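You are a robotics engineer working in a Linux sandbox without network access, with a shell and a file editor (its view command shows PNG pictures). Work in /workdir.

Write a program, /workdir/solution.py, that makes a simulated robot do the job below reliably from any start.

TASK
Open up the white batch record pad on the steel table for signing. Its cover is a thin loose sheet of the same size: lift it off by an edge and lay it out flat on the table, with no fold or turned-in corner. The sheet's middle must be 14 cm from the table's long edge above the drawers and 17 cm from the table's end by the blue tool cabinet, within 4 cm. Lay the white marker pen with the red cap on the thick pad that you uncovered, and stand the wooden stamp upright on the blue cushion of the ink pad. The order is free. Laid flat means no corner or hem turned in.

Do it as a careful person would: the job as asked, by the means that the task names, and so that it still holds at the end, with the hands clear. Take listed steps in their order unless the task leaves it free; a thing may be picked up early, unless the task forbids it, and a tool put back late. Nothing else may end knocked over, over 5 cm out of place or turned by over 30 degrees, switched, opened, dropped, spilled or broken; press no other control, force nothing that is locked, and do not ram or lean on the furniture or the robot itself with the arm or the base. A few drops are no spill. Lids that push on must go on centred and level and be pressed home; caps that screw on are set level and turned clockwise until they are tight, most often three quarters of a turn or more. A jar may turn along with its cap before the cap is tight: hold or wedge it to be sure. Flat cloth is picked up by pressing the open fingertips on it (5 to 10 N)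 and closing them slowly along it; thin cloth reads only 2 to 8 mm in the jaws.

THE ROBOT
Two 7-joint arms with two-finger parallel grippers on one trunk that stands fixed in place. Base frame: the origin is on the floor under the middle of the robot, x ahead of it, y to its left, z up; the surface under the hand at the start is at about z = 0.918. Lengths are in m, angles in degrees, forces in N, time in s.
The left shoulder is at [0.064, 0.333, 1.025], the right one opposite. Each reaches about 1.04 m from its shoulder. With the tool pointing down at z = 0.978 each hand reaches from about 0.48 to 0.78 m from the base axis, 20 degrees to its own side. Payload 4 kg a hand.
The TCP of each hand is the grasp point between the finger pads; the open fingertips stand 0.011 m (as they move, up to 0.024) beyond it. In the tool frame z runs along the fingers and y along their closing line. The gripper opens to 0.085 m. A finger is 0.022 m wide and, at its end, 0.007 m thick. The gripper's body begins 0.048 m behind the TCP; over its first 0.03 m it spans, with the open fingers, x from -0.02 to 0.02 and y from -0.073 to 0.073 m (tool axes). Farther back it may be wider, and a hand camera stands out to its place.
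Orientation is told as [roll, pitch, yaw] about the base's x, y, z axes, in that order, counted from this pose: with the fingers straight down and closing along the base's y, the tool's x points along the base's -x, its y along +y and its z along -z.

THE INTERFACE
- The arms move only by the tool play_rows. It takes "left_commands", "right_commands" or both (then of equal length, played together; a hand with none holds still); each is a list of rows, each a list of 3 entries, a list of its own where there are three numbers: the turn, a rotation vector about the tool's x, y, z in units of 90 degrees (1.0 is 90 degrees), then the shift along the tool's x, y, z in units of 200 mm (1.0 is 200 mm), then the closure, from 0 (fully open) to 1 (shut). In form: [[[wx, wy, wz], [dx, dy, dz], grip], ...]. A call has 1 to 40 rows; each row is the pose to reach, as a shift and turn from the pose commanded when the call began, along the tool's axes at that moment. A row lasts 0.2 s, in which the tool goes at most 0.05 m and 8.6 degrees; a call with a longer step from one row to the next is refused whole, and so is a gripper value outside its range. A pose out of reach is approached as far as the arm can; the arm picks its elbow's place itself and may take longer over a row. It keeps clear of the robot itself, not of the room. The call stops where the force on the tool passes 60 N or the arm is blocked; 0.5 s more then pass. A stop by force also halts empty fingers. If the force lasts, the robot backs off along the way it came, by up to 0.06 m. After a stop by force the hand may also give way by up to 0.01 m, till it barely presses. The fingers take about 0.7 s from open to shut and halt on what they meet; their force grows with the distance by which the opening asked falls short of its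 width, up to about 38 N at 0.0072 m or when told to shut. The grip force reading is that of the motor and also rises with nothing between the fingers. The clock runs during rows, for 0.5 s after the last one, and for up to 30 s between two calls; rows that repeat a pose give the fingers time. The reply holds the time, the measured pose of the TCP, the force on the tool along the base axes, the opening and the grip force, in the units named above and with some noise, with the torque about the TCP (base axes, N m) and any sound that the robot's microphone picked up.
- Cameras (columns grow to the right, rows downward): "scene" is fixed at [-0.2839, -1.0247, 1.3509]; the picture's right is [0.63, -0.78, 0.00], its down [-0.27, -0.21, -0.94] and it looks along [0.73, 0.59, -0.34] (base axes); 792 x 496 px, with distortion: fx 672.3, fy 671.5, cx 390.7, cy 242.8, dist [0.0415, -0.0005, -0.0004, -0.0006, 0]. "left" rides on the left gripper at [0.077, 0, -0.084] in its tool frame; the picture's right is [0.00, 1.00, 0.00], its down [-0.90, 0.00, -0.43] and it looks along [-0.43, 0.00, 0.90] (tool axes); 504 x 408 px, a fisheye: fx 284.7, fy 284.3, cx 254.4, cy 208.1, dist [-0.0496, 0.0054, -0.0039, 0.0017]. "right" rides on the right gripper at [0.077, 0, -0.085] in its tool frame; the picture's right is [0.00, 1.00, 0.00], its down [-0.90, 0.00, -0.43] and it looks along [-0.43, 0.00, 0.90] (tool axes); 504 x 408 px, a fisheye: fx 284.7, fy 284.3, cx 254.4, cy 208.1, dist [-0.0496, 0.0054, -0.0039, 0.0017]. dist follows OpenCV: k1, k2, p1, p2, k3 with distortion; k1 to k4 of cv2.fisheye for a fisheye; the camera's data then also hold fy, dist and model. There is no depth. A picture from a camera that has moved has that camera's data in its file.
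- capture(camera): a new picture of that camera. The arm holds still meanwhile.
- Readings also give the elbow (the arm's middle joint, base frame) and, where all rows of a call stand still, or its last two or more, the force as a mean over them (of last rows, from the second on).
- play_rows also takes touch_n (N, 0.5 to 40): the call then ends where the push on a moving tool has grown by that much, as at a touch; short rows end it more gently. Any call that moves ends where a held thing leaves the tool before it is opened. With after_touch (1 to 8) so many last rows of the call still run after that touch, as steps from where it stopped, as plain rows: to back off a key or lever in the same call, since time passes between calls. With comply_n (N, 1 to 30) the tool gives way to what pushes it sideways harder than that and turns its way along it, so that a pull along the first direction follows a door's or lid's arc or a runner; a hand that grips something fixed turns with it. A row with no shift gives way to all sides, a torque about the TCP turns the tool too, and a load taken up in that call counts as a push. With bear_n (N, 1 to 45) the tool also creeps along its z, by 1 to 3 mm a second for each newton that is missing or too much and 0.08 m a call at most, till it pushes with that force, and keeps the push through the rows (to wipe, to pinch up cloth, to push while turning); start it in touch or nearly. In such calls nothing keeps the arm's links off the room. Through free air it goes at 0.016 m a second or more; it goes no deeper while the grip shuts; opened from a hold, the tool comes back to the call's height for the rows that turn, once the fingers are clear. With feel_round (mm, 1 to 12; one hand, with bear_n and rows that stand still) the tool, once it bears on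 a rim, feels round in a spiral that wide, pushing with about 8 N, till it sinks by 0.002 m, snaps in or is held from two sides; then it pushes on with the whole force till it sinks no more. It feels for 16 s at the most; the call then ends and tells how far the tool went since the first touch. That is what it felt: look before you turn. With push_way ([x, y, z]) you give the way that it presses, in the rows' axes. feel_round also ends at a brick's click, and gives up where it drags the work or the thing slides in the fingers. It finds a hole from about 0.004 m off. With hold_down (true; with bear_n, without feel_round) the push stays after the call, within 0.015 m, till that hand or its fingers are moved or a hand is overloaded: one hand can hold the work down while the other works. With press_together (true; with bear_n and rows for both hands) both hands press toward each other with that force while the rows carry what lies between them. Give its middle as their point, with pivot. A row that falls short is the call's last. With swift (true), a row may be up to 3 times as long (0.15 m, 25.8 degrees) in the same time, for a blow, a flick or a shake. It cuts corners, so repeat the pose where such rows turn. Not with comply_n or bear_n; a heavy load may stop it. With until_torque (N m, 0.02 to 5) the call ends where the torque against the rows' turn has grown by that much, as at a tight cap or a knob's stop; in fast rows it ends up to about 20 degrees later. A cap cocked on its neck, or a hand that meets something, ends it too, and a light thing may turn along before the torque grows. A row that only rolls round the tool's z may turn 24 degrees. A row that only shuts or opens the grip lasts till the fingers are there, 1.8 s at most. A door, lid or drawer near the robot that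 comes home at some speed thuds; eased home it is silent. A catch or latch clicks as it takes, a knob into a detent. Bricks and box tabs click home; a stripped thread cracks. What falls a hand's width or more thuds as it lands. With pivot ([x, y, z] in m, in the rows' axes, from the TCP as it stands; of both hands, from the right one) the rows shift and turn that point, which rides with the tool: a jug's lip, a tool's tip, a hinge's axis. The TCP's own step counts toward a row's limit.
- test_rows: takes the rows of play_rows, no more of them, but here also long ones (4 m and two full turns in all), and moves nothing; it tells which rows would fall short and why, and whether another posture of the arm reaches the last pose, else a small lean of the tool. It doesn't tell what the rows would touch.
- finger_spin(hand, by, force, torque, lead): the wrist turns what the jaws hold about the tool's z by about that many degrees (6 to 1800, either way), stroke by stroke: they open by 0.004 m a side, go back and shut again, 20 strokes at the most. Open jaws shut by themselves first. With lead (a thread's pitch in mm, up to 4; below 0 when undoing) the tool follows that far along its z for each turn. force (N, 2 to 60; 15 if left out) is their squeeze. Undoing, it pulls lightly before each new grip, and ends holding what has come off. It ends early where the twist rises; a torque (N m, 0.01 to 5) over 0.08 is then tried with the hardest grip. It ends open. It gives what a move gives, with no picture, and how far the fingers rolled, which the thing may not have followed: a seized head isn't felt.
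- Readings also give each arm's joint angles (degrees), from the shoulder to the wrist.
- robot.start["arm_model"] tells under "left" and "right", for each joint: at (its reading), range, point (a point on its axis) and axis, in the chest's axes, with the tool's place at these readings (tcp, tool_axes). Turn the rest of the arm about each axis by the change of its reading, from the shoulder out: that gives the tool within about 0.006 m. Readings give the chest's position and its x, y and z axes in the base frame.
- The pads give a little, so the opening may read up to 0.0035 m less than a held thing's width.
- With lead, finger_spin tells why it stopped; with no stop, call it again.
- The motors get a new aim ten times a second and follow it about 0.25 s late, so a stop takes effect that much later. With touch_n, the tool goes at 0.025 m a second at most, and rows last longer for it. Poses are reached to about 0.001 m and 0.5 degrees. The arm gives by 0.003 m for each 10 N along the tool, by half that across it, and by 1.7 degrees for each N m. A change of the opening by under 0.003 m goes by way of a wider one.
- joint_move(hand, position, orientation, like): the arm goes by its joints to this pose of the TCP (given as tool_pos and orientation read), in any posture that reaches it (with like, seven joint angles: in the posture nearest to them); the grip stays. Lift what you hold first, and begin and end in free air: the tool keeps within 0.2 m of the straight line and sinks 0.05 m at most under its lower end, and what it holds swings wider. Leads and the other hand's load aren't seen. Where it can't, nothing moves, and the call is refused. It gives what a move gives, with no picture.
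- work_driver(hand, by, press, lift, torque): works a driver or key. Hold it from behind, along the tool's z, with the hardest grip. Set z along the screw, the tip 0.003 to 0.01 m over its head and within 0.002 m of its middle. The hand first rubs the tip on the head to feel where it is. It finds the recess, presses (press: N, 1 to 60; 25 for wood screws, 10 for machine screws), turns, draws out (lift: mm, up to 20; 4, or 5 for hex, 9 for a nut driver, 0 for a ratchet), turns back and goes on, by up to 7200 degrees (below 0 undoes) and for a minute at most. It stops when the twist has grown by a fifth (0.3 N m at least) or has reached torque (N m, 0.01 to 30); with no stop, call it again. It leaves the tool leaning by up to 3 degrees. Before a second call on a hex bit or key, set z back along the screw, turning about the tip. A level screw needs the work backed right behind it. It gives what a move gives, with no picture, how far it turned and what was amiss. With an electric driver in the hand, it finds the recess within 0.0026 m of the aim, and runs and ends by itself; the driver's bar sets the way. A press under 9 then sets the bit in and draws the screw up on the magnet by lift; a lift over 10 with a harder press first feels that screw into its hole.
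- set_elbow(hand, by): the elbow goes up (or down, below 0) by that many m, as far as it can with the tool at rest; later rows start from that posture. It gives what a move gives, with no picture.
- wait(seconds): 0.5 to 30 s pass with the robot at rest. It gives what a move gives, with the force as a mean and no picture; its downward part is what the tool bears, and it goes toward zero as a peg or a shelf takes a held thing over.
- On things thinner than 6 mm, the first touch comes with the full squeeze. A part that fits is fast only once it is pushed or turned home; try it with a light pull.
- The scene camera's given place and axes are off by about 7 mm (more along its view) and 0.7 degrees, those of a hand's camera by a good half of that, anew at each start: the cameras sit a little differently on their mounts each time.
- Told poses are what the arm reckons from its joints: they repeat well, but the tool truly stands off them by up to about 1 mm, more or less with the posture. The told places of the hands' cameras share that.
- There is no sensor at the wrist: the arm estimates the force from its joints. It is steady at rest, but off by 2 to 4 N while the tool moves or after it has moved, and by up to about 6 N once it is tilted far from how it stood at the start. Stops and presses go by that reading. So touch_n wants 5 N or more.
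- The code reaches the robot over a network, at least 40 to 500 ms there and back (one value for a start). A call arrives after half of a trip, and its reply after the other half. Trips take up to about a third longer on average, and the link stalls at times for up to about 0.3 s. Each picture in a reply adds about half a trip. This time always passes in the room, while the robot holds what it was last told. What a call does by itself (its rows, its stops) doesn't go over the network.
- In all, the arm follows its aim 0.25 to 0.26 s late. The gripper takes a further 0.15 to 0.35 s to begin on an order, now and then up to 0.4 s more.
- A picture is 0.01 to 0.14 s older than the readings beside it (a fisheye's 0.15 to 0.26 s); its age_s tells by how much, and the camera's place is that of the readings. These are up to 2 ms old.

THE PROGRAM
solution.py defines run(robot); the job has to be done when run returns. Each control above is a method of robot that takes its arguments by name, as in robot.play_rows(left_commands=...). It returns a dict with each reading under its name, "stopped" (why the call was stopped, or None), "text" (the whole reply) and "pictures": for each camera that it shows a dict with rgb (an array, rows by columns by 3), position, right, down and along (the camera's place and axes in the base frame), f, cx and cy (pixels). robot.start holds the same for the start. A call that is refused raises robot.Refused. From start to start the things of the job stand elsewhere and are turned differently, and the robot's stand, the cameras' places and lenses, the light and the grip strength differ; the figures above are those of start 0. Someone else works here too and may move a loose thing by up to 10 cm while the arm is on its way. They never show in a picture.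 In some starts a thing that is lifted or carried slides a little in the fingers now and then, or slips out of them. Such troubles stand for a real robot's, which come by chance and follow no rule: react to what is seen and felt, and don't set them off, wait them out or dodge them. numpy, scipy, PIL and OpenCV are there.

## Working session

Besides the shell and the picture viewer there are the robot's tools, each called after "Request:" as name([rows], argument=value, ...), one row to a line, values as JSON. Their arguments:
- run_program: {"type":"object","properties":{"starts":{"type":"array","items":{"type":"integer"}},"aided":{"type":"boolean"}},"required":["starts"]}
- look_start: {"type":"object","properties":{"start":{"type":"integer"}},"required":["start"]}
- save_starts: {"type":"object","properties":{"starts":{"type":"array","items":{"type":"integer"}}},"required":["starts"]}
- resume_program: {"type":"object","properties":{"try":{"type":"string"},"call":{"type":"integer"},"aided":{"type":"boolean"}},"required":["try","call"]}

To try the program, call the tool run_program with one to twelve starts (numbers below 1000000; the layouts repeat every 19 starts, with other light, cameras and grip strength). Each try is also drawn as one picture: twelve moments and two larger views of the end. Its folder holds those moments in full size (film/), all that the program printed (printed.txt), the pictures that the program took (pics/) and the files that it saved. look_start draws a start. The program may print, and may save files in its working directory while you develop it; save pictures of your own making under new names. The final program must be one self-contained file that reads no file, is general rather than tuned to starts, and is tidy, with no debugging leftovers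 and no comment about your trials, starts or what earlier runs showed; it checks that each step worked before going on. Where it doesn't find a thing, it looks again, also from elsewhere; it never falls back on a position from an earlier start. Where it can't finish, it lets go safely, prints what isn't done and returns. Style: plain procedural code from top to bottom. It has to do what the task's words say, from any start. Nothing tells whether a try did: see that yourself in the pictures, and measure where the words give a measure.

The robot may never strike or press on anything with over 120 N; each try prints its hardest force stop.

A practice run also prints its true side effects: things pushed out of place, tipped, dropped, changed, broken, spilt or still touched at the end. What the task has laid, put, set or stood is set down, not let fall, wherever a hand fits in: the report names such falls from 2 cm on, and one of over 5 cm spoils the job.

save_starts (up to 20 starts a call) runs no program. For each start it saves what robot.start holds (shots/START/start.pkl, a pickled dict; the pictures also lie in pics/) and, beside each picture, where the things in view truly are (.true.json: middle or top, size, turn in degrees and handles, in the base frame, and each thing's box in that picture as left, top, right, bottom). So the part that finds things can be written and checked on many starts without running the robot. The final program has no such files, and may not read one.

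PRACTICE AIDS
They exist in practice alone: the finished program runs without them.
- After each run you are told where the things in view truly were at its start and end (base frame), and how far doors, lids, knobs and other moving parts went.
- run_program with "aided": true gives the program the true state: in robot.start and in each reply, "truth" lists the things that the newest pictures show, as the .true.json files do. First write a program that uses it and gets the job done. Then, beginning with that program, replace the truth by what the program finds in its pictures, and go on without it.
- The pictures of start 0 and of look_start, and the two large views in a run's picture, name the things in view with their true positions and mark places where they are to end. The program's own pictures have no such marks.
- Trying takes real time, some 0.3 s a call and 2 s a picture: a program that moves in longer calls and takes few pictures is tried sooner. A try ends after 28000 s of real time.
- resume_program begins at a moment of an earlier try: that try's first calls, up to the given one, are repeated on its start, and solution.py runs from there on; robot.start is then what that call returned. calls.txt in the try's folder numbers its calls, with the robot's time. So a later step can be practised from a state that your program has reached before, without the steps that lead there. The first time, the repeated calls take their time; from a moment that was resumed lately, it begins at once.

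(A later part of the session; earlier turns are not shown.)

```bash
cd /workdir; cat dev/p_head.py dev/p_see.py
```

```text
"""Open the batch record pad, stand the stamp on the ink cushion and lay the marker on the pad.

The right hand does the work and finds everything with its own camera. A pinch would crease
the cover, so it is eased a little over the pad's side and taken flat by that edge.
Lengths are in m, angles in degrees, places in the base frame.
"""
import cv2
import numpy as np
from scipy.optimize import minimize
from scipy.spatial.transform import Rotation

TABLE_Z = 0.918
PAD_Z = TABLE_Z + 0.007
CUSHION_Z = TABLE_Z + 0.014
LOOK_Z, SURVEY_Z = TABLE_Z + 0.17, TABLE_Z + 0.25
GOAL_FROM_EDGE, GOAL_FROM_END = 0.14, 0.17
SHEET_LONG, SHEET_SHORT, STRIPE_OFFSET = 0.148, 0.105, 0.0495
OVERHANG, ASIDE = 0.014, 0.03  # how far the cover is eased toward the robot and to its right
PEN_RADIUS = 0.009
KNOB_HEIGHT, KNOB_RADIUS = 0.062, 0.0155

# How the stamp can rest: its spin about its own axis, the tilt of that axis and the height of its knob.
UPRIGHT = (0, 0, KNOB_HEIGHT)
FALLEN = ((90, 90, KNOB_RADIUS), (0, 110, KNOB_RADIUS))

# Flat patterns in mm, along and across the thing: half the window, then boxes with their strength.
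PRINT = ((73, 52), [(-74, 74, 46.5, 52.5, 0.5), (-67, 6, 33.5, 41, 0.55), (-67, 22, 24, 29.5, 0.35),
                    (-67, 67, 17.5, 18.5, 0.25), (-67, -20, 11, 14.5, 0.15), (-67, 67, -40.5, -39.5, 0.25)])
PEN = ((76, 17), [(18, 68, -9, 9, 1.0), (-68, -59, -8, 8, 1.0)])
CUSHION = ((58, 39), [(-49, 49, -30, 30, 1.0)])

# What the open fingers hide of a hand picture: one half of it, in focal lengths from its centre.
FINGER_OUTLINE = [(0.0, 0.50), (0.26, 0.50), (0.30, 0.44), (0.255, 0.32), (0.265, 0.10), (0.44, 0.10),
                  (0.60, 0.24), (0.74, 0.29), (1.0, 0.52), (1.0, 1.0), (0.0, 1.0)]
OPEN = 0.085
DOWN = np.diag([-1.0, 1.0, -1.0])
UP = np.array([0.0, 0.0, 1.0])


# ---------------------------------------------------------------- pictures

def heading(angle):
    return np.array([np.cos(np.radians(angle)), np.sin(np.radians(angle))])


def wrap(angle, period=360.0):
    return (angle + period / 2) % period - period / 2


def at_height(xy, z):
    xy = np.asarray(xy, float)
    return np.concatenate([xy, np.full(xy.shape[:-1] + (1,), z)], axis=-1)


def band(value, low, high):
    """0 up to low, 1 from high on, a ramp between."""
    return np.clip((value - low) / (high - low), 0, 1)


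def apart(one, other):
    return np.linalg.norm(one["xy"] - other["xy"])


def inside(thing, area, half):
    """Whether the thing's middle is in the rectangle of these half sides that lies as the area does."""
    return all(abs((thing["xy"] - area["xy"]) @ heading(area["angle"] + turn)) < side
               for turn, side in zip((0, 90), half))


def best_first(fits):
    return sorted(fits, key=lambda fit: -fit["score"])


def make_view(picture, width):
    """A hand picture with its colour cast taken out and one layer for each colour looked for."""
    view = dict(picture)
    rgb = np.asarray(picture["rgb"], np.float32)
    rows, cols = np.indices(rgb.shape[:2])
    seen = (np.hypot(cols - view["cx"], rows - view["cy"]) < 0.95 * view["f"]).astype(np.uint8)
    for side in (-1, 1):
        for inward in np.linspace(0, 3.6 * (OPEN - width), 4):
            outline = (np.array(FINGER_OUTLINE) - [inward, 0]) * [side * view["f"], view["f"]]
            cv2.fillPoly(seen, [(outline + [view["cx"], view["cy"]]).round().astype(np.int32)], 0)
    pixels = rgb[seen > 0]
    pixels = pixels[(pixels.max(axis=1) < 254) & (pixels.min(axis=1) > 30)]
    tint = np.median(pixels / pixels.mean(axis=1, keepdims=True), axis=0)
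    even = cv2.GaussianBlur(rgb, (0, 0), 0.7) / np.float32(tint)
    hue, saturation, value = cv2.split(cv2.cvtColor(even / 255, cv2.COLOR_RGB2HSV))
    coloured = band(saturation, 0.18, 0.35) * band(value, 0.10, 0.18) * seen
    shade = np.log(even[..., 0] + 20)
    paper = cv2.morphologyEx(shade, cv2.MORPH_CLOSE, cv2.getStructuringElement(cv2.MORPH_ELLIPSE, (17, 17)))
    blueness = (even[..., 2] - even[..., 0]) / np.median(pixels)
    view["seen"] = seen
    view["grey"] = np.log(even.mean(axis=2) + 20)
    view["ink"] = band(cv2.GaussianBlur(paper - shade, (0, 0), 1.0), 0.03, 0.28) * seen
    view["blue"] = band(-abs(hue - 222), -24, -16) * band(blueness, 0.12, 0.3) * seen
    view["red"] = band(-abs(wrap(hue - 357)), -18, -12) * coloured
    view["wood"] = band(-abs(hue - 32), -14, -8) * coloured
    view["bare"] = seen * (cv2.dilate(view["red"] + view["wood"], np.ones((9, 9), np.uint8)) < 0.5)
    return view


def project(view, points):
    """Pixels at which the fisheye shows these points."""
    rays = np.asarray(points, float) - view["position"]
    x, y, z = rays @ view["right"], rays @ view["down"], rays @ view["along"]
    radius = np.maximum(np.hypot(x, y), 1e-9)
    angle = np.minimum(np.arctan2(radius, z), 1.4)
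    scale = angle * np.polyval([*view["dist"][::-1], 1.0], angle ** 2) / radius
    return np.stack([view["cx"] + view["f"] * x * scale, view["cy"] + view["fy"] * y * scale], axis=-1)


def back_project(view, pixel, z):
    """Where the ray through a pixel meets the level plane at z; None if it is too flat."""
    x, y = (pixel[0] - view["cx"]) / view["f"], (pixel[1] - view["cy"]) / view["fy"]
    radius = max(np.hypot(x, y), 1e-9)
    angle = radius
    for _ in range(6):
        angle = radius / np.polyval([*view["dist"][::-1], 1.0], angle ** 2)
    ray = np.sin(angle) * (x * view["right"] + y * view["down"]) / radius + np.cos(angle) * view["along"]
    if ray[2] > -0.4:
        return None
    return (view["position"] + ray * (z - view["position"][2]) / ray[2])[:2]


def grid(centre, angle, half, step):
    """Points of a level rectangle: columns run along angle, rows across it."""
    along, across = (np.arange(-round(h / step), round(h / step) + 1) * step for h in half)
    return centre + along[None, :, None] * heading(angle) + across[:, None, None] * heading(angle + 90)


def sample(view, layer, xy, z):
    pixels = project(view, at_height(xy, z)).astype(np.float32)
    return cv2.remap(np.asarray(view[layer], np.float32), pixels, None, cv2.INTER_LINEAR)


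def draw_pattern(pattern, step):
    half, boxes = pattern
    points = grid(np.zeros(2), 0, np.array(half) / 1000, step) * 1000
    image = np.zeros(points.shape[:2], np.float32)
    soft = 1000 * step
    for u0, u1, v0, v1, strength in boxes:
        along = band(points[..., 0], u0 - soft, u0 + soft) - band(points[..., 0], u1 - soft, u1 + soft)
        across = band(points[..., 1], v0 - soft, v0 + soft) - band(points[..., 1], v1 - soft, v1 + soft)
        image += strength * along * across
    return image


def likeness(a, b):
    a, b = a - a.mean(), b - b.mean()
    return float((a * b).sum() / np.sqrt(((a * a).sum() + 1e-3 * a.size) * (b * b).sum() + 1e-9))


def climb(score, xy, angle):
    """The best place and turn near a first guess."""
    first = np.array([xy[0], xy[1], angle])
    simplex = first + np.vstack([np.zeros(3), np.diag([0.004, 0.004, 5.0])])
    best = minimize(lambda q: -score(q[:2], q[2]), first, method="Nelder-Mead",
                    options=dict(initial_simplex=simplex, maxfev=130))
    return dict(xy=best.x[:2], angle=wrap(best.x[2]), score=-best.fun)


def fit_pattern(view, layer, pattern, z, guess, mask="seen"):
    """The best fit of a flat pattern near a guess, judged where the mask leaves it in sight."""
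    half, drawn = np.array(pattern[0]) / 1000, draw_pattern(pattern, 0.0015)

    def score(xy, angle):
        points = grid(xy, angle, half, 0.0015)
        shown = sample(view, mask, points, z) > 0.5
        if shown.mean() < 0.25:
            return 0.0
        return likeness(sample(view, layer, points, z)[shown], drawn[shown])
    return climb(score, guess["xy"], guess["angle"])


def match_pattern(view, layer, pattern, z, least):
    """All places where a flat pattern lies in full view at height z, the likest first."""
    step, reach = 0.003, 0.33
    centre = back_project(view, (view["cx"], view["cy"] - 0.2 * view["f"]), z)
    points = grid(centre, 0, (reach, reach), step / 2)
    plan = cv2.GaussianBlur(sample(view, layer, points, z), (0, 0), 1.2)[::2, ::2]
    middle = len(plan) // 2
    drawn = draw_pattern(pattern, step)
    drawn = (drawn - drawn.mean()) / np.linalg.norm(drawn - drawn.mean())
    guesses = []
    for angle in range(0, 360, 6):
        turned = cv2.warpAffine(plan, cv2.getRotationMatrix2D((middle, middle), angle, 1), plan.shape)
        mean, square = (cv2.blur(image, drawn.shape[::-1]) for image in (turned, turned * turned))
        scores = cv2.filter2D(turned, -1, drawn) / np.sqrt((abs(square - mean * mean) + 2e-3) * drawn.size)
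        _, score, _, (col, row) = cv2.minMaxLoc(scores)
        xy = centre + step * ((col - middle) * heading(angle) + (row - middle) * heading(angle + 90))
        guesses.append(dict(xy=xy, angle=angle, score=score))
    tried, found = [], []
    for guess in best_first(guesses):
        if guess["score"] < least - 0.15 or len(tried) == 5:
            break
        if any(apart(guess, other) < 0.02 and abs(wrap(guess["angle"] - other["angle"])) < 40 for other in tried):
            continue
        tried.append(guess)
        fit = fit_pattern(view, layer, pattern, z, guess)
        window = grid(fit["xy"], fit["angle"], np.array(pattern[0]) / 1000, 0.005)
        if fit["score"] > least and sample(view, "seen", window, z).mean() > 0.92:
            found.append(fit)
    return best_first(found)


def find_prints(view, z=PAD_Z):
    """Printed faces, of the cover or of the pad. The blue stripe lies toward angle + 90."""
    prints, text = [], draw_pattern(PRINT, 0.0015)[4:-7]
    for fit in match_pattern(view, "ink", PRINT, z, 0.72):
        face = sample(view, "ink", grid(fit["xy"], fit["angle"], np.array(PRINT[0]) / 1000, 0.0015), z)
        stripe = grid(fit["xy"] + STRIPE_OFFSET * heading(fit["angle"] + 90), fit["angle"], (0.065, 0.001), 0.001)
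        if likeness(face[4:-7], text) > 0.5 and sample(view, "blue", stripe, z).mean() > 0.15:
            prints.append(fit)
    return prints


def measure_overhang(view, cover):
    """How far the cover juts over the pad's near side, by the pad's stripe at its left; None if that is hidden."""
    facing = wrap(cover["angle"] + 90, 180)
    in_line = cover["xy"] - STRIPE_OFFSET * heading(cover["angle"] + 90)
    beside = grid(in_line + (SHEET_LONG / 2 + 0.011) * heading(facing + 90), facing, (0.04, 0.004), 0.001)
    blue = np.maximum(sample(view, "blue", beside, PAD_Z).mean(axis=0) - 0.1, 0)
    if blue.sum() < 0.5:
        return None
    return np.average((beside.mean(axis=0) - in_line) @ heading(facing), weights=blue)


def find_cushions(view):
    return match_pattern(view, "blue", CUSHION, CUSHION_Z, 0.8)


def find_pens(view, rests_on=TABLE_Z):
    """Markers, known by the red cap, which lies toward angle, the pale barrel and the red tail."""
    z = rests_on + PEN_RADIUS
    pens = []
    for pen in match_pattern(view, "red", PEN, z, 0.7):
        tail, barrel = (grid(pen["xy"] + offset * heading(pen["angle"]), pen["angle"], half, 0.002)
                        for offset, half in ((-0.064, (0.004, 0.004)), (-0.02, (0.03, 0.004))))
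        pale = np.median(sample(view, "grey", barrel, z)) > np.median(view["grey"][view["seen"] > 0]) - 0.3
        if pale and sample(view, "red", tail, z).mean() > 0.25:
            pens.append(pen)
    return pens


def stamp_parts(pose):
    """The stamp's wood as convex bodies (block, neck, knob) resting in this pose, from the spot under its knob."""
    def rings(profile):
        return np.array([[*(radius * heading(a)), z] for z, radius in profile for a in range(0, 360, 30)])
    block = np.array([[x, y, z] for x in (-0.0305, 0.0305) for y in (-0.0135, 0.0135) for z in (0.004, 0.019)])
    ball = [(KNOB_HEIGHT + KNOB_RADIUS * heading(a)[1], KNOB_RADIUS * heading(a)[0]) for a in range(-20, 91, 22)]
    spin, tilt, knob_height = pose
    turn = Rotation.from_euler("zy", [spin, -tilt], degrees=True)
    return [turn.apply(part - KNOB_HEIGHT * UP) + knob_height * UP
            for part in (block, rings([(0.019, 0.008), (0.038, 0.007)]), rings([(0.038, 0.007)] + ball))]


def stamp_overlap(view, parts, xy, angle, z, fallen):
    """How well the outline of a stamp placed so agrees with the wood in the picture."""
    turn = Rotation.from_euler("z", angle, degrees=True).as_matrix()
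    outlines = [project(view, part @ turn.T + at_height(xy, z)) for part in parts]
    corner = np.floor(np.vstack(outlines).min(axis=0)).astype(int) - 8
    size = np.ceil(np.vstack(outlines).max(axis=0)).astype(int) + 8 - corner
    if size.max() > 300:
        return 0.0
    block, neck, knob = shapes = np.zeros((3, *size[::-1]), np.uint8)
    for shape, outline in zip(shapes, outlines):
        hull = cv2.convexHull(((outline - corner) * 16).round().astype(np.int32))
        cv2.fillConvexPoly(shape, hull, 255, cv2.LINE_AA, 4)
    whole = shapes.max(axis=0)
    judged = cv2.dilate(whole, np.ones((13, 13), np.uint8)) > 0
    if fallen:  # the side of the block, which then faces up, bears a label
        judged &= block <= np.maximum(neck, knob)
    shape = band(cv2.GaussianBlur(whole.astype(np.float32), (0, 0), 1.0), 130, 255)[judged]
    wood = cv2.warpAffine(np.asarray(view["wood"], np.float32), np.float32([[1, 0, -corner[0]], [0, 1, -corner[1]]]),
                          tuple(int(n) for n in size))[judged]
    return float(wood @ shape / (wood @ wood + shape @ shape - wood @ shape + 1e-6))


def fit_stamp(view, pixel, pose, rests_on):
    """The best place and turn for a stamp in this pose whose wood shows round this pixel."""
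    parts, fallen = stamp_parts(pose), pose != UPRIGHT
    middle = np.vstack(parts[1:]).mean(axis=0) if fallen else 0.035 * UP
    xy = back_project(view, pixel, rests_on + middle[2])
    if xy is None:
        return dict(score=0.0)

    def overlap(place, angle):
        return stamp_overlap(view, parts, place, angle, rests_on, fallen)
    guesses = [(place - middle[0] * heading(angle), angle) for place in grid(xy, 0, (0.01, 0.01), 0.01).reshape(-1, 2)
               for angle in range(0, 360 if fallen else 180, 30)]
    guesses.sort(key=lambda guess: -overlap(*guess))
    return dict(best_first(climb(overlap, *guess) for guess in guesses[:3])[0], fallen=fallen)


def find_stamps(view, rests_on=TABLE_Z):
    """Stamps, placed by their knob. An upright block runs along angle; a fallen one lies toward it."""
    count, _, stats, middles = cv2.connectedComponentsWithStats((view["wood"] > 0.5).astype(np.uint8))
    stamps = []
    for blob in sorted(range(1, count), key=lambda i: -stats[i, cv2.CC_STAT_AREA])[:3]:
        if stats[blob, cv2.CC_STAT_AREA] > 200:
            fits = [fit_stamp(view, middles[blob], UPRIGHT, rests_on)]
            if 0.3 < fits[0]["score"] < 0.85:
                fits += [fit_stamp(view, middles[blob], pose, rests_on) for pose in FALLEN]
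            stamps += best_first(fit for fit in fits if fit["score"] > (0.88 if fit.get("fallen") else 0.7))[:1]
    return best_first(stamps)


def first_line(view, origin, outward, half_length, nearest):
    """The first long straight edge in the table's plane that is met on the way from origin outward."""
    step, reach = 0.002, 0.55
    turns = np.arange(-10, 10.1, 0.5)
    profiles = []
    for turn in turns:
        points = grid(origin + reach / 2 * heading(outward + turn), outward + turn, (reach / 2, half_length), step)
        grey = cv2.blur(sample(view, "grey", points, TABLE_Z), (1, 9))
        seen = cv2.erode(sample(view, "seen", points, TABLE_Z), np.ones((11, 9), np.uint8)) > 0.99
        sharp = abs(grey - cv2.GaussianBlur(grey, (9, 1), 2.0)) * seen
        profiles.append(np.percentile(cv2.blur(sharp, (3, 1)), 30, axis=0))
    profiles = np.array(profiles)
    profiles[:, :round(nearest / step)] = 0
    strong = np.flatnonzero(profiles.max(axis=0) > max(0.006, 3.5 * np.median(profiles[profiles > 0])))
    if not len(strong):
        return None
    close = profiles[:, strong[0]:strong[0] + 6]
    row, col = np.unravel_index(close.argmax(), close.shape)
    return (strong[0] + col) * step, outward + turns[row]


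def find_sheet_goal(view, pad):
    """The cover's goal, measured from the table's edge at the robot's side and from its right-hand end."""
    edge = first_line(view, pad["xy"] + [0, -0.08], 180, 0.14, 0.06)
    if edge is None:
        return None
    distance, outward = edge
    on_line = pad["xy"] + [0, -0.08] + (distance - GOAL_FROM_EDGE) * heading(outward)
    end = first_line(view, on_line + 0.03 * heading(outward), outward + 90, 0.09, 0.12)
    if end is None or abs(wrap(end[1] - outward - 90)) > 4:
        return None
    return dict(xy=on_line + (end[0] - GOAL_FROM_END) * heading(outward + 90), angle=wrap(outward + 90))


def find_obstacles(views):
    """Points on whatever stands up from the table: where four views in a row agree at one height."""
    step, window = 0.002, (7, 7)
    places = np.array([view["position"][:2] for view in views])
    low, high = places.min(axis=0) - [0.25, 0.12], places.max(axis=0) + [0.3, 0.2]
    points = grid((low + high) / 2, 0, (high - low) / 2, step)
    heights = TABLE_Z + np.arange(-0.01, 0.125, 0.005)
    agreement = np.zeros((len(heights), *points.shape[:2]), np.float32)
    for level, z in enumerate(heights):
        patches = []
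        for view in views:
            grey = sample(view, "grey", points, z)
            detail = cv2.GaussianBlur(grey, (0, 0), 0.7) - cv2.GaussianBlur(grey, (0, 0), 2.0)
            detail *= cv2.erode(sample(view, "seen", points, z), np.ones((9, 9), np.uint8)) > 0.99
            patches.append((detail, np.sqrt(abs(cv2.blur(detail * detail, window)) + 1e-4)))
        near, far = ([cv2.blur(a[0] * b[0], window) / (a[1] * b[1]) for a, b in zip(patches, patches[gap:])]
                     for gap in (1, 2))
        agreement[level] = np.min([near[:-2], near[1:-1], near[2:], far[:-1], far[1:]], axis=0).max(axis=0)
    tops = heights[agreement.argmax(axis=0)]
    tall = (agreement.max(axis=0) > 0.62) & (tops > TABLE_Z + 0.033)
    return np.dstack([points, tops])[::2, ::2][tall[::2, ::2]]
```

```bash
cd /workdir; cat dev/p_dev.py dev/p_move.py dev/p_job.py
```

```text
def log(arm, reply, pose, options):
    off = (arm["position"] - pose[:3]) * 1000
    if reply["stopped"] or options or np.linalg.norm(off) > 2.5 or pose[6] < 0.001 or abs(wrap(arm["yaw"] - pose[3])) > 1.5:
        print("  t%.0f" % reply["t"], arm["position"].round(4).tolist(), "off", off.round(1).tolist(), "yaw %.0f lean %.0f p %.0f" % (arm["yaw"], arm["lean"], arm["pitch"]),
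              "w %.4f f %.1f" % (arm["gap"], reply["right_grasp_force"]), "F", reply["right_force"], "q", [round(v) for v in reply["right_joint angles"]], options or "", (reply["stopped"] or "")[:60])


def report(name, fit):
    print(name, fit["xy"].round(4).tolist(), "%.1f" % fit["angle"], "%.2f" % fit["score"], "FALLEN" if fit.get("fallen") else "")


import builtins
LOG = open("log.txt", "w")


def print(*words):
    builtins.print(*words, file=LOG, flush=True)
    if words and isinstance(words[0], (bool, str)) and (isinstance(words[0], bool) or words[0].startswith(("Not", "Done", "Gave"))):
        builtins.print(*words)


# ---------------------------------------------------------------- the arm

def tool_axes(yaw, lean=0.0, pitch=0.0):
    """Fingers down, turned by yaw, then pitched about their closing line or leaned across it."""
    return Rotation.from_euler("ZYX", [yaw, pitch, -lean], degrees=True).as_matrix() @ DOWN


def tip_length(width):
    """How far the fingertips stand beyond the TCP at this opening."""
    return np.sqrt(0.057 ** 2 - (width / 2 - 0.006) ** 2) - 0.033


def wrist_yaws(angle):
    """The yaws that put the tool's x on the line of angle and that the wrist can take anywhere."""
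    return [yaw for yaw in (angle % 180, angle % 180 + 180) if 55 <= yaw <= 305]


def bearing(xy):
    """The direction of a place from the right shoulder."""
    return np.degrees(np.arctan2(xy[1] + 0.333, xy[0] - 0.064))


def note(arm, reply, yaw_asked):
    roll, pitch, yaw = reply["right_orientation"]
    arm.update(position=np.array(reply["right_tool_pos"], float), yaw=yaw_asked + wrap(yaw - yaw_asked), lean=-roll,
               pitch=pitch, axes=tool_axes(yaw, -roll, pitch), gap=reply["right_grip_width"])


def move(arm, *stops, **options):
    """Take the right hand through the stops; False if it was stopped on the way.

    A stop names what changes of position, yaw, lean, pitch and width, and may set the step of
    a row or the least number of rows. An empty stop is a short rest.
    """
    names = ("yaw", "lean", "pitch", "width")
    now, poses = np.array([*arm["position"], *(arm[name] for name in names)]), []
    for stop in stops:
        then = np.array([*stop.get("position", now[:3]), *(stop.get(name, old) for name, old in zip(names, now[3:]))])
        count = max(stop.get("rows", 1), np.linalg.norm(then[:3] - now[:3]) / stop.get("step", 0.035),
                    abs(then[3:6] - now[3:6]).sum() / 7.5)
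        poses += list(np.linspace(now, then, int(np.ceil(count)) + 1)[1:])
        now = then
    for first in range(0, len(poses), 40):
        rows = []
        for *position, yaw, lean, pitch, width in poses[first:first + 40]:
            turn = Rotation.from_matrix(arm["axes"].T @ tool_axes(yaw, lean, pitch)).as_rotvec(degrees=True) / 90
            shift = (position - arm["position"]) @ arm["axes"] / 0.2
            rows.append([turn.tolist(), shift.tolist(), float(np.clip(1 - width / OPEN, 0, 1))])
        reply = arm["robot"].play_rows(right_commands=rows, **options)
        note(arm, reply, yaw)
        arm["width"] = width
        log(arm, reply, poses[first:first + 40][-1], options)  # DEV
        if reply["stopped"]:
            return False
    return True


def move_joints(robot, hand, position, yaw, like):
    """Go by the joints to a pose with the fingers down, or a little above it where no way there is found."""
    for above in (0, 0.02, 0.04, 0.06, 0.08):
        try:
            return robot.joint_move(hand=hand, position=(position + above * UP).tolist(), orientation=[0, 0, yaw],
                                    like=[float(angle) for angle in like])
        except robot.Refused:
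            print("refused", above)  # DEV
            continue
    raise RuntimeError(f"the {hand} arm found no way")


def rise(arm, z=LOOK_Z):
    """Straight up, clear of everything on the table."""
    if arm["position"][2] < z - 0.005:
        move(arm, dict(position=at_height(arm["position"][:2], z), step=0.025))


def take_posture(arm, xy):
    """High over a place, take a posture with the elbow up and out, from which the later poses are in reach."""
    like = (bearing(xy) - 10, 14, -5, 100, 0, 70, -90 - bearing(xy))
    rise(arm, SURVEY_Z)
    note(arm, move_joints(arm["robot"], "right", at_height(xy, SURVEY_Z), 90, like), 90)


def look(arm):
    picture = dict(arm["robot"].capture(camera="right")["pictures"]["right"])
    for key in ("position", "right", "down", "along", "dist"):
        picture[key] = np.array(picture[key], float)
    picture["position"] += arm["axes"] @ arm["camera_shift"]
    return make_view(picture, arm["gap"])


def look_from(arm, xy, yaw, z=LOOK_Z):
    """Hold the open hand over a place and take a picture."""
    rise(arm)
    move(arm, dict(position=at_height(xy, z), yaw=yaw, lean=0, pitch=0, width=OPEN), {})
    return look(arm)


def touch_down(arm, z, depth):
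    """Sink till something at the TCP's height z is felt, by depth more at the most; True if it was felt."""
    return not move(arm, dict(position=at_height(arm["position"][:2], z - depth), step=0.0015), touch_n=5)


def search(arm, find, name, last=None):
    """Look for a thing round where it was last seen, then over the whole table from two sides."""
    nearby = [] if last is None else [(np.minimum(last["xy"], [0.58, 0.0]), yaw) for yaw in (90, 180, 270)]
    everywhere = [((x, y), yaw) for yaw in (90, 200) for y in np.arange(-0.05, -0.8, -0.18) for x in (0.38, 0.55)]
    for xy, yaw in nearby + everywhere:
        found = find(look_from(arm, xy, yaw, SURVEY_Z))
        if found:
            return found[0]
    raise RuntimeError(f"the {name} was not found")


# ---------------------------------------------------------------- getting to know the table

def calibrate(arm, cover):
    """Looks at the closed pad from four sides tell how far the camera sits off its given place."""
    for _ in range(3):
        rows, places = [], []
        for yaw, aside in ((270, 0.05), (270, -0.05), (90, -0.05), (90, 0.05)):
            view = look_from(arm, cover["xy"] + [aside, 0], yaw)
            for fit in find_prints(view)[:1]:
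                slope = (fit["xy"] - view["position"][:2]) / (view["position"][2] - PAD_Z)
                rows.append(np.hstack([np.eye(2), -np.column_stack([np.eye(2), slope]) @ arm["axes"]]))
                places.append(fit["xy"])
                angle = fit["angle"]
        if len(places) == 4:
            solution = np.linalg.lstsq(np.vstack(rows), np.hstack(places), rcond=None)[0]
            print("calib", solution.round(4), (1000 * (np.vstack(rows) @ solution - np.hstack(places))).round(1))  # DEV
            if abs(np.vstack(rows) @ solution - np.hstack(places)).max() < 0.003:
                arm["camera_shift"] = solution[2:]
                return dict(xy=solution[:2], angle=angle)
        cover = search(arm, find_prints, "pad", cover)
    raise RuntimeError("the pad was not seen clearly")


def measure_goal(arm, pad):
    """The cover's goal from the table's corner, once two looks agree on it."""
    goals = []
    for shift, height in (((0, -0.13), 0.21), ((-0.03, -0.2), 0.19), ((0.02, -0.17), 0.25), ((-0.04, -0.25), 0.23),
                          ((0.04, -0.1), 0.23), ((0, -0.3), 0.25)):
        goal = find_sheet_goal(look_from(arm, pad["xy"] + shift, 0, TABLE_Z + height), pad)
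        print("goal", goal)  # DEV
        if goal is not None:
            for other in goals:
                if apart(goal, other) < 0.012:
                    return dict(xy=(goal["xy"] + other["xy"]) / 2)
            goals.append(goal)
    raise RuntimeError("the table's corner was not found")


def survey(arm):
    """Park the left hand, sweep the table in a zigzag with the right one and note where everything is."""
    move_joints(arm["robot"], "left", np.array([0.38, 0.30, 1.25]), 30, arm["robot"].start["left_joint angles"])
    places = [((0.42, 0.50, 0.45)[i % 3], 0.01 - 0.05 * i) for i in range(13)]
    take_posture(arm, places[0])
    views = [look_from(arm, xy, 90, SURVEY_Z) for xy in places]

    def locate(find, name):
        found = best_first([fit for view in views[::2] for fit in find(view)])
        report(name, found[0]) if found else print("no", name)  # DEV
        return found[0] if found else search(arm, find, name)
    cover = calibrate(arm, locate(find_prints, "pad"))
    for view in views:
        view["position"] += tool_axes(90) @ arm["camera_shift"]
    pad = dict(cover, angle=wrap(cover["angle"] + 180))
    scene = dict(cover=cover, lifted=False, pad=pad, goal=measure_goal(arm, pad),
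                 cushion=locate(find_cushions, "ink pad"), stamp=locate(find_stamps, "stamp"),
                 marker=locate(find_pens, "marker"))
    obstacles = find_obstacles(views)
    scene["obstacles"] = obstacles[np.linalg.norm(obstacles[:, :2] - scene["stamp"]["xy"], axis=1) > 0.04]
    return scene


# ---------------------------------------------------------------- the cover

def over_pad(cover, pad):
    return inside(cover, pad, (0.065, 0.045))


def find_covers(view, pad):
    """Prints that are not the pad's own, on the pad or on the table."""
    covers = []
    for fit in find_prints(view):
        if not over_pad(fit, pad):
            covers.append(fit_pattern(view, "ink", PRINT, TABLE_Z + 0.001, fit))
        elif abs(wrap(fit["angle"] - pad["angle"])) > 45:
            covers.append(fit)
    return covers


def slide_cover(arm, cover, z, target):
    """Ease the cover along under the shut fingertips till its middle is at the target."""
    contact = z + tip_length(0)
    move(arm, dict(position=at_height(cover["xy"], contact + 0.03), width=0),
         dict(position=at_height(cover["xy"], contact + 0.01), rows=3))
    # A first touch settles the sheet, so that the fingertips then bear on it alone.
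    touch_down(arm, contact, 0.008)
    move(arm, dict(position=arm["position"] + 0.006 * UP, step=0.001))
    if touch_down(arm, contact, 0.008):
        move(arm, dict(rows=2), dict(position=at_height(target, arm["position"][2]), step=0.003), {}, bear_n=3)
    move(arm, dict(position=arm["position"] + 0.02 * UP, step=0.005))
    return dict(cover, xy=target)


def carry_cover(arm, cover, goal):
    """Take the cover by its overhanging edge and lay it out at the goal; False if the edge was missed."""
    facing = wrap(cover["angle"] + 90, 180)
    yaw, ahead = facing + 90, at_height(heading(facing), 0)

    def lower_tip():
        return arm["position"] + arm["axes"] @ [0, arm["width"] / 2, tip_length(arm["width"])]

    def lower_tip_at(place, lean, width, **pace):
        reach = tool_axes(yaw, lean) @ [0, width / 2, tip_length(width)]
        return dict(position=place - reach, yaw=yaw, lean=lean, width=width, **pace)

    # The lower fingertip comes down on the table before the edge and slides under it; the hand then leans further.
    before, slot = at_height(cover["xy"], TABLE_Z) - (SHEET_SHORT / 2 + 0.006) * ahead, 0.012
    take_posture(arm, cover["xy"])
    move(arm, dict(position=at_height(cover["xy"], LOOK_Z), width=slot))
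    move(arm, lower_tip_at(before + 0.032 * UP, 43, slot), lower_tip_at(before + 0.012 * UP, 43, slot, rows=3))
    if move(arm, lower_tip_at(before - 0.003 * UP, 43, slot, step=0.001), touch_n=5):
        return False
    move(arm, dict(position=arm["position"] + 0.011 * ahead, step=0.002), touch_n=15)
    move(arm, lower_tip_at(lower_tip() + 0.003 * ahead + 0.0015 * UP, 54, slot, rows=5), touch_n=15)
    move(arm, dict(width=0))
    if arm["gap"] < 0.004:
        move(arm, dict(position=arm["position"] + 0.003 * ahead + 0.03 * UP, step=0.005))
    if not 0.0002 < arm["gap"] < 0.004:
        move(arm, dict(width=slot), dict(position=arm["position"] - 0.02 * ahead + 0.005 * UP, rows=4))
        return False

    # The cover hangs clear of the pad on its way; its far edge lands first and the hand backs off as it sinks.
    end = at_height(goal["xy"], TABLE_Z + 0.02) - (SHEET_SHORT / 2 - 0.003) * ahead
    if move(arm, lower_tip_at(lower_tip() + 0.022 * ahead + 0.074 * UP, 55, 0, step=0.008),
            lower_tip_at(end + 0.035 * ahead + 0.095 * UP, 55, 0, step=0.012)):
        move(arm, lower_tip_at(end + 0.005 * ahead + 0.04 * UP, 55, 0, step=0.006),
             lower_tip_at(end, 55, 0, step=0.006), touch_n=10)
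    lower = arm["position"] - 0.004 * UP
    move(arm, dict(width=0.008), dict(position=lower, rows=2), dict(position=lower - 0.022 * ahead, rows=4),
         dict(position=lower - 0.022 * ahead + 0.05 * UP, rows=3))
    return True


def open_pad(arm, scene):
    """Get the cover off the pad and flat on its goal; True once it is seen there."""
    def find(view):
        return find_covers(view, scene["pad"])
    for _ in range(16):
        view = look_from(arm, scene["cover"]["xy"], 90)
        found, expected = find(view), scene["cover"]
        cover = scene["cover"] = found[0] if found else search(arm, find, "cover", expected)
        report("cover", cover)  # DEV
        if not found or apart(cover, expected) > 0.02:
            continue
        if scene["lifted"] and not over_pad(cover, scene["pad"]):
            if apart(cover, scene["goal"]) < 0.012:
                return True
            scene["cover"] = slide_cover(arm, cover, TABLE_Z, scene["goal"]["xy"])
            continue
        facing, overhang = wrap(cover["angle"] + 90, 180), measure_overhang(view, cover)
        print("overhang", overhang)  # DEV
        if overhang is None:
            scene["pad"] = dict(cover, angle=wrap(cover["angle"] + 180))
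            target = cover["xy"] - OVERHANG * heading(facing) - ASIDE * heading(facing + 90)
            scene["cover"] = slide_cover(arm, cover, PAD_Z, target)
        elif abs(overhang - OVERHANG) > 0.004:
            scene["cover"] = slide_cover(arm, cover, PAD_Z, cover["xy"] + (overhang - OVERHANG) * heading(facing))
        elif carry_cover(arm, cover, scene["goal"]):
            scene.update(cover=scene["goal"], lifted=True)
    return False


# ---------------------------------------------------------------- the stamp and the marker

# How a thing is taken: its half length and thickness, the TCP's height over its foot for the last
# look and for the grip, the opening on the way in, and the shifts along it that the grip may have.
STAMP = dict(name="stamp", find=find_stamps, half=0.031, thickness=0.031, glance=0.125, hold=0.062,
             opening=0.055, shifts=(0,))
FALLEN_STAMP = dict(STAMP, half=0.065, glance=0.11, hold=0.027, opening=0.048)
MARKER = dict(name="marker", find=find_pens, half=0.068, thickness=0.018, glance=0.09, hold=0.026,
              opening=0.034, shifts=(0, -0.012, 0.012, -0.024, 0.024, -0.034, 0.034))


def hand_boxes(width):
    """Fingers, links, knuckles and camera in the tool's axes: least x, greatest x, half y, greatest z."""
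    return [(-0.011, 0.011, width / 2 + 0.008, 0.024), (-0.02, 0.02, width / 2 + 0.031, -0.018),
            (-0.03, 0.03, 0.07, -0.05), (-0.06, 0.10, 0.04, -0.065)]


def crowding(obstacles, position, yaw, boxes):
    """0 if every obstacle is well clear of the boxes; it grows as they come near or inside."""
    x, y, z = ((obstacles - position) @ tool_axes(yaw)).T
    gaps = [np.max([least - x, x - most, abs(y) - half, z - lowest], axis=0) for least, most, half, lowest in boxes]
    return float((np.maximum(0.01 - np.min(gaps, axis=0), 0) ** 2).sum() * 1e4)


def obstacles_for(scene, kind):
    """What stands in the way of this thing: for the marker, the stamp does too."""
    if kind is not MARKER:
        return scene["obstacles"]
    stamp = grid(scene["stamp"]["xy"], 0, (0.02, 0.02), 0.004).reshape(-1, 2)
    return np.vstack([scene["obstacles"], at_height(stamp, CUSHION_Z + KNOB_HEIGHT + KNOB_RADIUS)])


def ground(scene, thing):
    """The height of what the thing rests on."""
    if inside(thing, scene["cushion"], (0.055, 0.036)):
        return CUSHION_Z
    return PAD_Z if over_pad(thing, scene["pad"]) else TABLE_Z


def plan_grasp(arm, scene, kind):
    """The grip across the thing that leaves the hand room, as near to its middle as may be."""
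    thing, obstacles, grasps = scene[kind["name"]], obstacles_for(scene, kind), []
    yaws = wrist_yaws(thing["angle"])
    if kind is FALLEN_STAMP:  # its sole must point away from the camera
        yaws = [bearing(thing["xy"]) + np.clip((thing["angle"] - bearing(thing["xy"])) % 360, 20, 340)]
    for yaw in yaws:
        for shift in kind["shifts"]:
            position = at_height(thing["xy"] + shift * heading(thing["angle"]), ground(scene, thing) + kind["hold"])
            cost = crowding(obstacles, position, yaw, hand_boxes(kind["opening"])) + 100 * abs(shift)
            grasps.append(dict(position=position, yaw=yaw, score=-cost - abs(yaw - arm["yaw"]) / 200))
    return best_first(grasps)[0]


def let_go(arm, kind):
    """Open the fingers and draw them straight up."""
    move(arm, dict(width=kind["opening"]))
    move(arm, dict(position=arm["position"] + 0.04 * UP, step=0.012))
    rise(arm)


def pick_up(arm, scene, kind):
    """Take the thing, looking at it twice on the way down; True if it is in the fingers."""
    name, rests_on = kind["name"], ground(scene, scene[kind["name"]])

    def find(view):
        return kind["find"](view, rests_on)
    rise(arm)
    for z, width in ((LOOK_Z, OPEN), (rests_on + kind["glance"], kind["opening"])):
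        grasp = plan_grasp(arm, scene, kind)
        move(arm, dict(position=at_height(grasp["position"][:2], z), yaw=grasp["yaw"], width=width), {})
        found, expected = find(look(arm)), scene[name]
        thing = scene[name] = found[0] if found else search(arm, find, name, expected)
        report(name + ("" if found else " searched"), scene[name])  # DEV
        if not found or apart(thing, expected) > 0.02 or thing.get("fallen", False) != (kind is FALLEN_STAMP):
            return False
    grasp = plan_grasp(arm, scene, kind)
    print("grasp", grasp)  # DEV
    if abs(grasp["yaw"] - arm["yaw"]) > 15:
        return False
    move(arm, dict(position=grasp["position"] + 0.045 * UP, yaw=grasp["yaw"], rows=2))
    if not move(arm, dict(position=grasp["position"], step=0.004), touch_n=6):
        move(arm, dict(position=arm["position"] + 0.002 * UP))
    if np.linalg.norm(arm["position"] - grasp["position"]) < 0.022:
        move(arm, dict(width=0), {})
        if abs(arm["gap"] - kind["thickness"]) < 0.005:
            return True
    let_go(arm, kind)
    return False


def set_down(arm, kind, z):
    """Lower what is in hand till it bears, with the TCP at about z, and let go; True if it was held till then."""
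    for _ in range(2):
        if touch_down(arm, z, 0.01) and arm["position"][2] < z + 0.004:
            break
    held = arm["gap"] > kind["thickness"] / 2
    let_go(arm, kind)
    return held


def plan_carry(first, last, boxes, obstacles):
    """Stops between two poses (x, y, z, yaw), as low and as straight as the obstacles allow."""
    middle, side = (first + last) / 2, np.array([first[1] - last[1], last[0] - first[0], 0, 0])
    ways = []
    for lift in (0.03, 0.075, 0.12):
        for bow in (0, -0.2, 0.2, -0.4, 0.4):
            for yaw in (middle[3], first[3], last[3]):
                stops = np.array([first, middle + bow * side, last])
                stops[:, 2], stops[1, 3] = first[2] + lift, yaw
                if stops[1, 0] >= min(first[0], last[0]):
                    poses = np.vstack([np.linspace(a, b, 8) for a, b in zip(stops, stops[1:])])
                    cost = max(crowding(obstacles, pose[:3], pose[3], boxes) for pose in poses)
                    ways.append(dict(stops=stops, score=-cost - 300 * lift - 5 * abs(bow)))
    print("carry", best_first(ways)[0]["stops"].round(3).tolist(), best_first(ways)[0]["score"])  # DEV
    return [dict(position=stop[:3], yaw=stop[3], step=0.015) for stop in best_first(ways)[0]["stops"]]


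def carry(arm, scene, kind, xy, yaw):
    """Lift the thing in hand and take its middle over this place. Gives the stops, or None if it slipped."""
    name, gap = kind["name"], arm["gap"]
    offset = (scene[name]["xy"] - arm["position"][:2]) @ arm["axes"][:2, 0]
    first = np.array([*arm["position"], arm["yaw"]])
    last = np.array([*(xy + offset * heading(yaw)), first[2], yaw])
    load = (offset - kind["half"], offset + kind["half"], kind["thickness"] / 2, kind["hold"])
    stops = plan_carry(first, last, hand_boxes(kind["thickness"]) + [load], obstacles_for(scene, kind))
    for leg in (stops[:1], stops[1:]):
        if not move(arm, *leg, {}) or arm["gap"] < gap - 0.0015:
            scene[name] = dict(scene[name], xy=arm["position"][:2])
            if arm["gap"] > 0.003:
                set_down(arm, kind, ground(scene, scene[name]) + kind["hold"])
            return None
    return stops


def bring(arm, scene, kind, target, z, still_there):
    """Carry the thing in hand to the target and set it down lined up with it; or back, if the target is gone."""
    grip_z = arm["position"][2]
    yaw = min(wrist_yaws(target["angle"]), key=lambda yaw: abs(yaw - arm["yaw"]))
    stops = carry(arm, scene, kind, target["xy"], yaw)
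    if stops and still_there(look(arm)):
        scene[kind["name"]] = dict(target, placed=set_down(arm, kind, z + kind["hold"]))
    elif stops:
        move(arm, *stops[::-1], {})
        set_down(arm, kind, grip_z)


def right_stamp(arm, scene):
    """Take the fallen stamp by its knob, swing it upright over the cushion and leave it standing there."""
    xy, yaw, pitch = scene["cushion"]["xy"], 265, 78
    take_posture(arm, xy)
    if pick_up(arm, scene, FALLEN_STAMP) and carry(arm, scene, FALLEN_STAMP, xy, yaw):
        move(arm, dict(position=at_height(xy, CUSHION_Z + 0.085), step=0.015), dict(pitch=pitch), {})
        set_down(arm, STAMP, CUSHION_Z + 0.07)
        scene["stamp"] = dict(scene["cushion"])


def stand_stamp(arm, scene):
    """Get the stamp to stand on the cushion; True once it has been set down and is seen there."""
    def check_cushion(view):
        fit = fit_pattern(view, "blue", CUSHION, CUSHION_Z, scene["cushion"], "bare")
        report("cushion", fit)  # DEV
        return fit if fit["score"] > 0.75 and apart(fit, scene["cushion"]) < 0.012 else None
    for _ in range(14):
        view = look_from(arm, scene["cushion"]["xy"], wrist_yaws(scene["cushion"]["angle"])[0])
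        cushion = scene["cushion"] = check_cushion(view) or search(arm, find_cushions, "ink pad", scene["cushion"])
        for stamp in find_stamps(view, CUSHION_Z):
            report("stamp", stamp)  # DEV
            if apart(stamp, cushion) < 0.012 and not stamp["fallen"] and scene["stamp"].get("placed"):
                return True
        if scene["stamp"].get("fallen"):
            right_stamp(arm, scene)
        elif pick_up(arm, scene, STAMP):
            bring(arm, scene, STAMP, cushion, CUSHION_Z, check_cushion)
    return False


def lay_marker(arm, scene):
    """Get the marker to lie on the open pad; True once it has been set down and is seen there."""
    def check_pad(view):
        fit = fit_pattern(view, "ink", PRINT, PAD_Z, scene["pad"], "bare")
        report("pad", fit)  # DEV
        return fit if fit["score"] > 0.72 and apart(fit, scene["pad"]) < 0.015 else None

    def find_pads(view):
        return [fit for fit in find_prints(view) if apart(fit, scene["cover"]) > 0.05]
    for _ in range(14):
        view = look_from(arm, scene["pad"]["xy"], 90)
        pad = scene["pad"] = check_pad(view) or search(arm, find_pads, "pad", scene["pad"])
        for marker in find_pens(view, PAD_Z):
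            report("marker", marker)  # DEV
            if apart(marker, pad) < 0.025 and scene["marker"].get("placed"):
                return True
        if pick_up(arm, scene, MARKER):
            bring(arm, scene, MARKER, pad, PAD_Z, check_pad)
    return False


# ---------------------------------------------------------------- the job

def clear_hand(arm):
    """Set down whatever is still in the fingers and take the hand up."""
    if arm["width"] == 0 and arm["gap"] > 0.0002:
        touch_down(arm, TABLE_Z, 0)
        move(arm, dict(width=min(arm["gap"] + 0.016, OPEN)))
    rise(arm)


def attempt(arm, step, *arguments):
    """The step's result, or None, with the hand clear, if it had to be given up."""
    try:
        return step(arm, *arguments)
    except (RuntimeError, arm["robot"].Refused) as trouble:
        print(f"Gave up a step: {trouble}")
        clear_hand(arm)
        return None


def run(robot):
    arm = dict(robot=robot, width=OPEN, camera_shift=np.zeros(3))
    note(arm, robot.start, 0)
    scene = attempt(arm, survey) or attempt(arm, survey)
    opened = stamped = laid = False
    # The second round finds each thing in its place, or puts it right.
    for _ in range(2 if scene else 0):
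        opened = attempt(arm, open_pad, scene)
        stamped = attempt(arm, stand_stamp, scene)
        laid = opened and attempt(arm, lay_marker, scene)
    clear_hand(arm)
    for done, words in ((opened, "the cover lies flat in its place"), (stamped, "the stamp stands on the cushion"),
                        (laid, "the marker lies on the open pad")):
        print(f"{'Done' if done else 'Not done'}: {words}")
```

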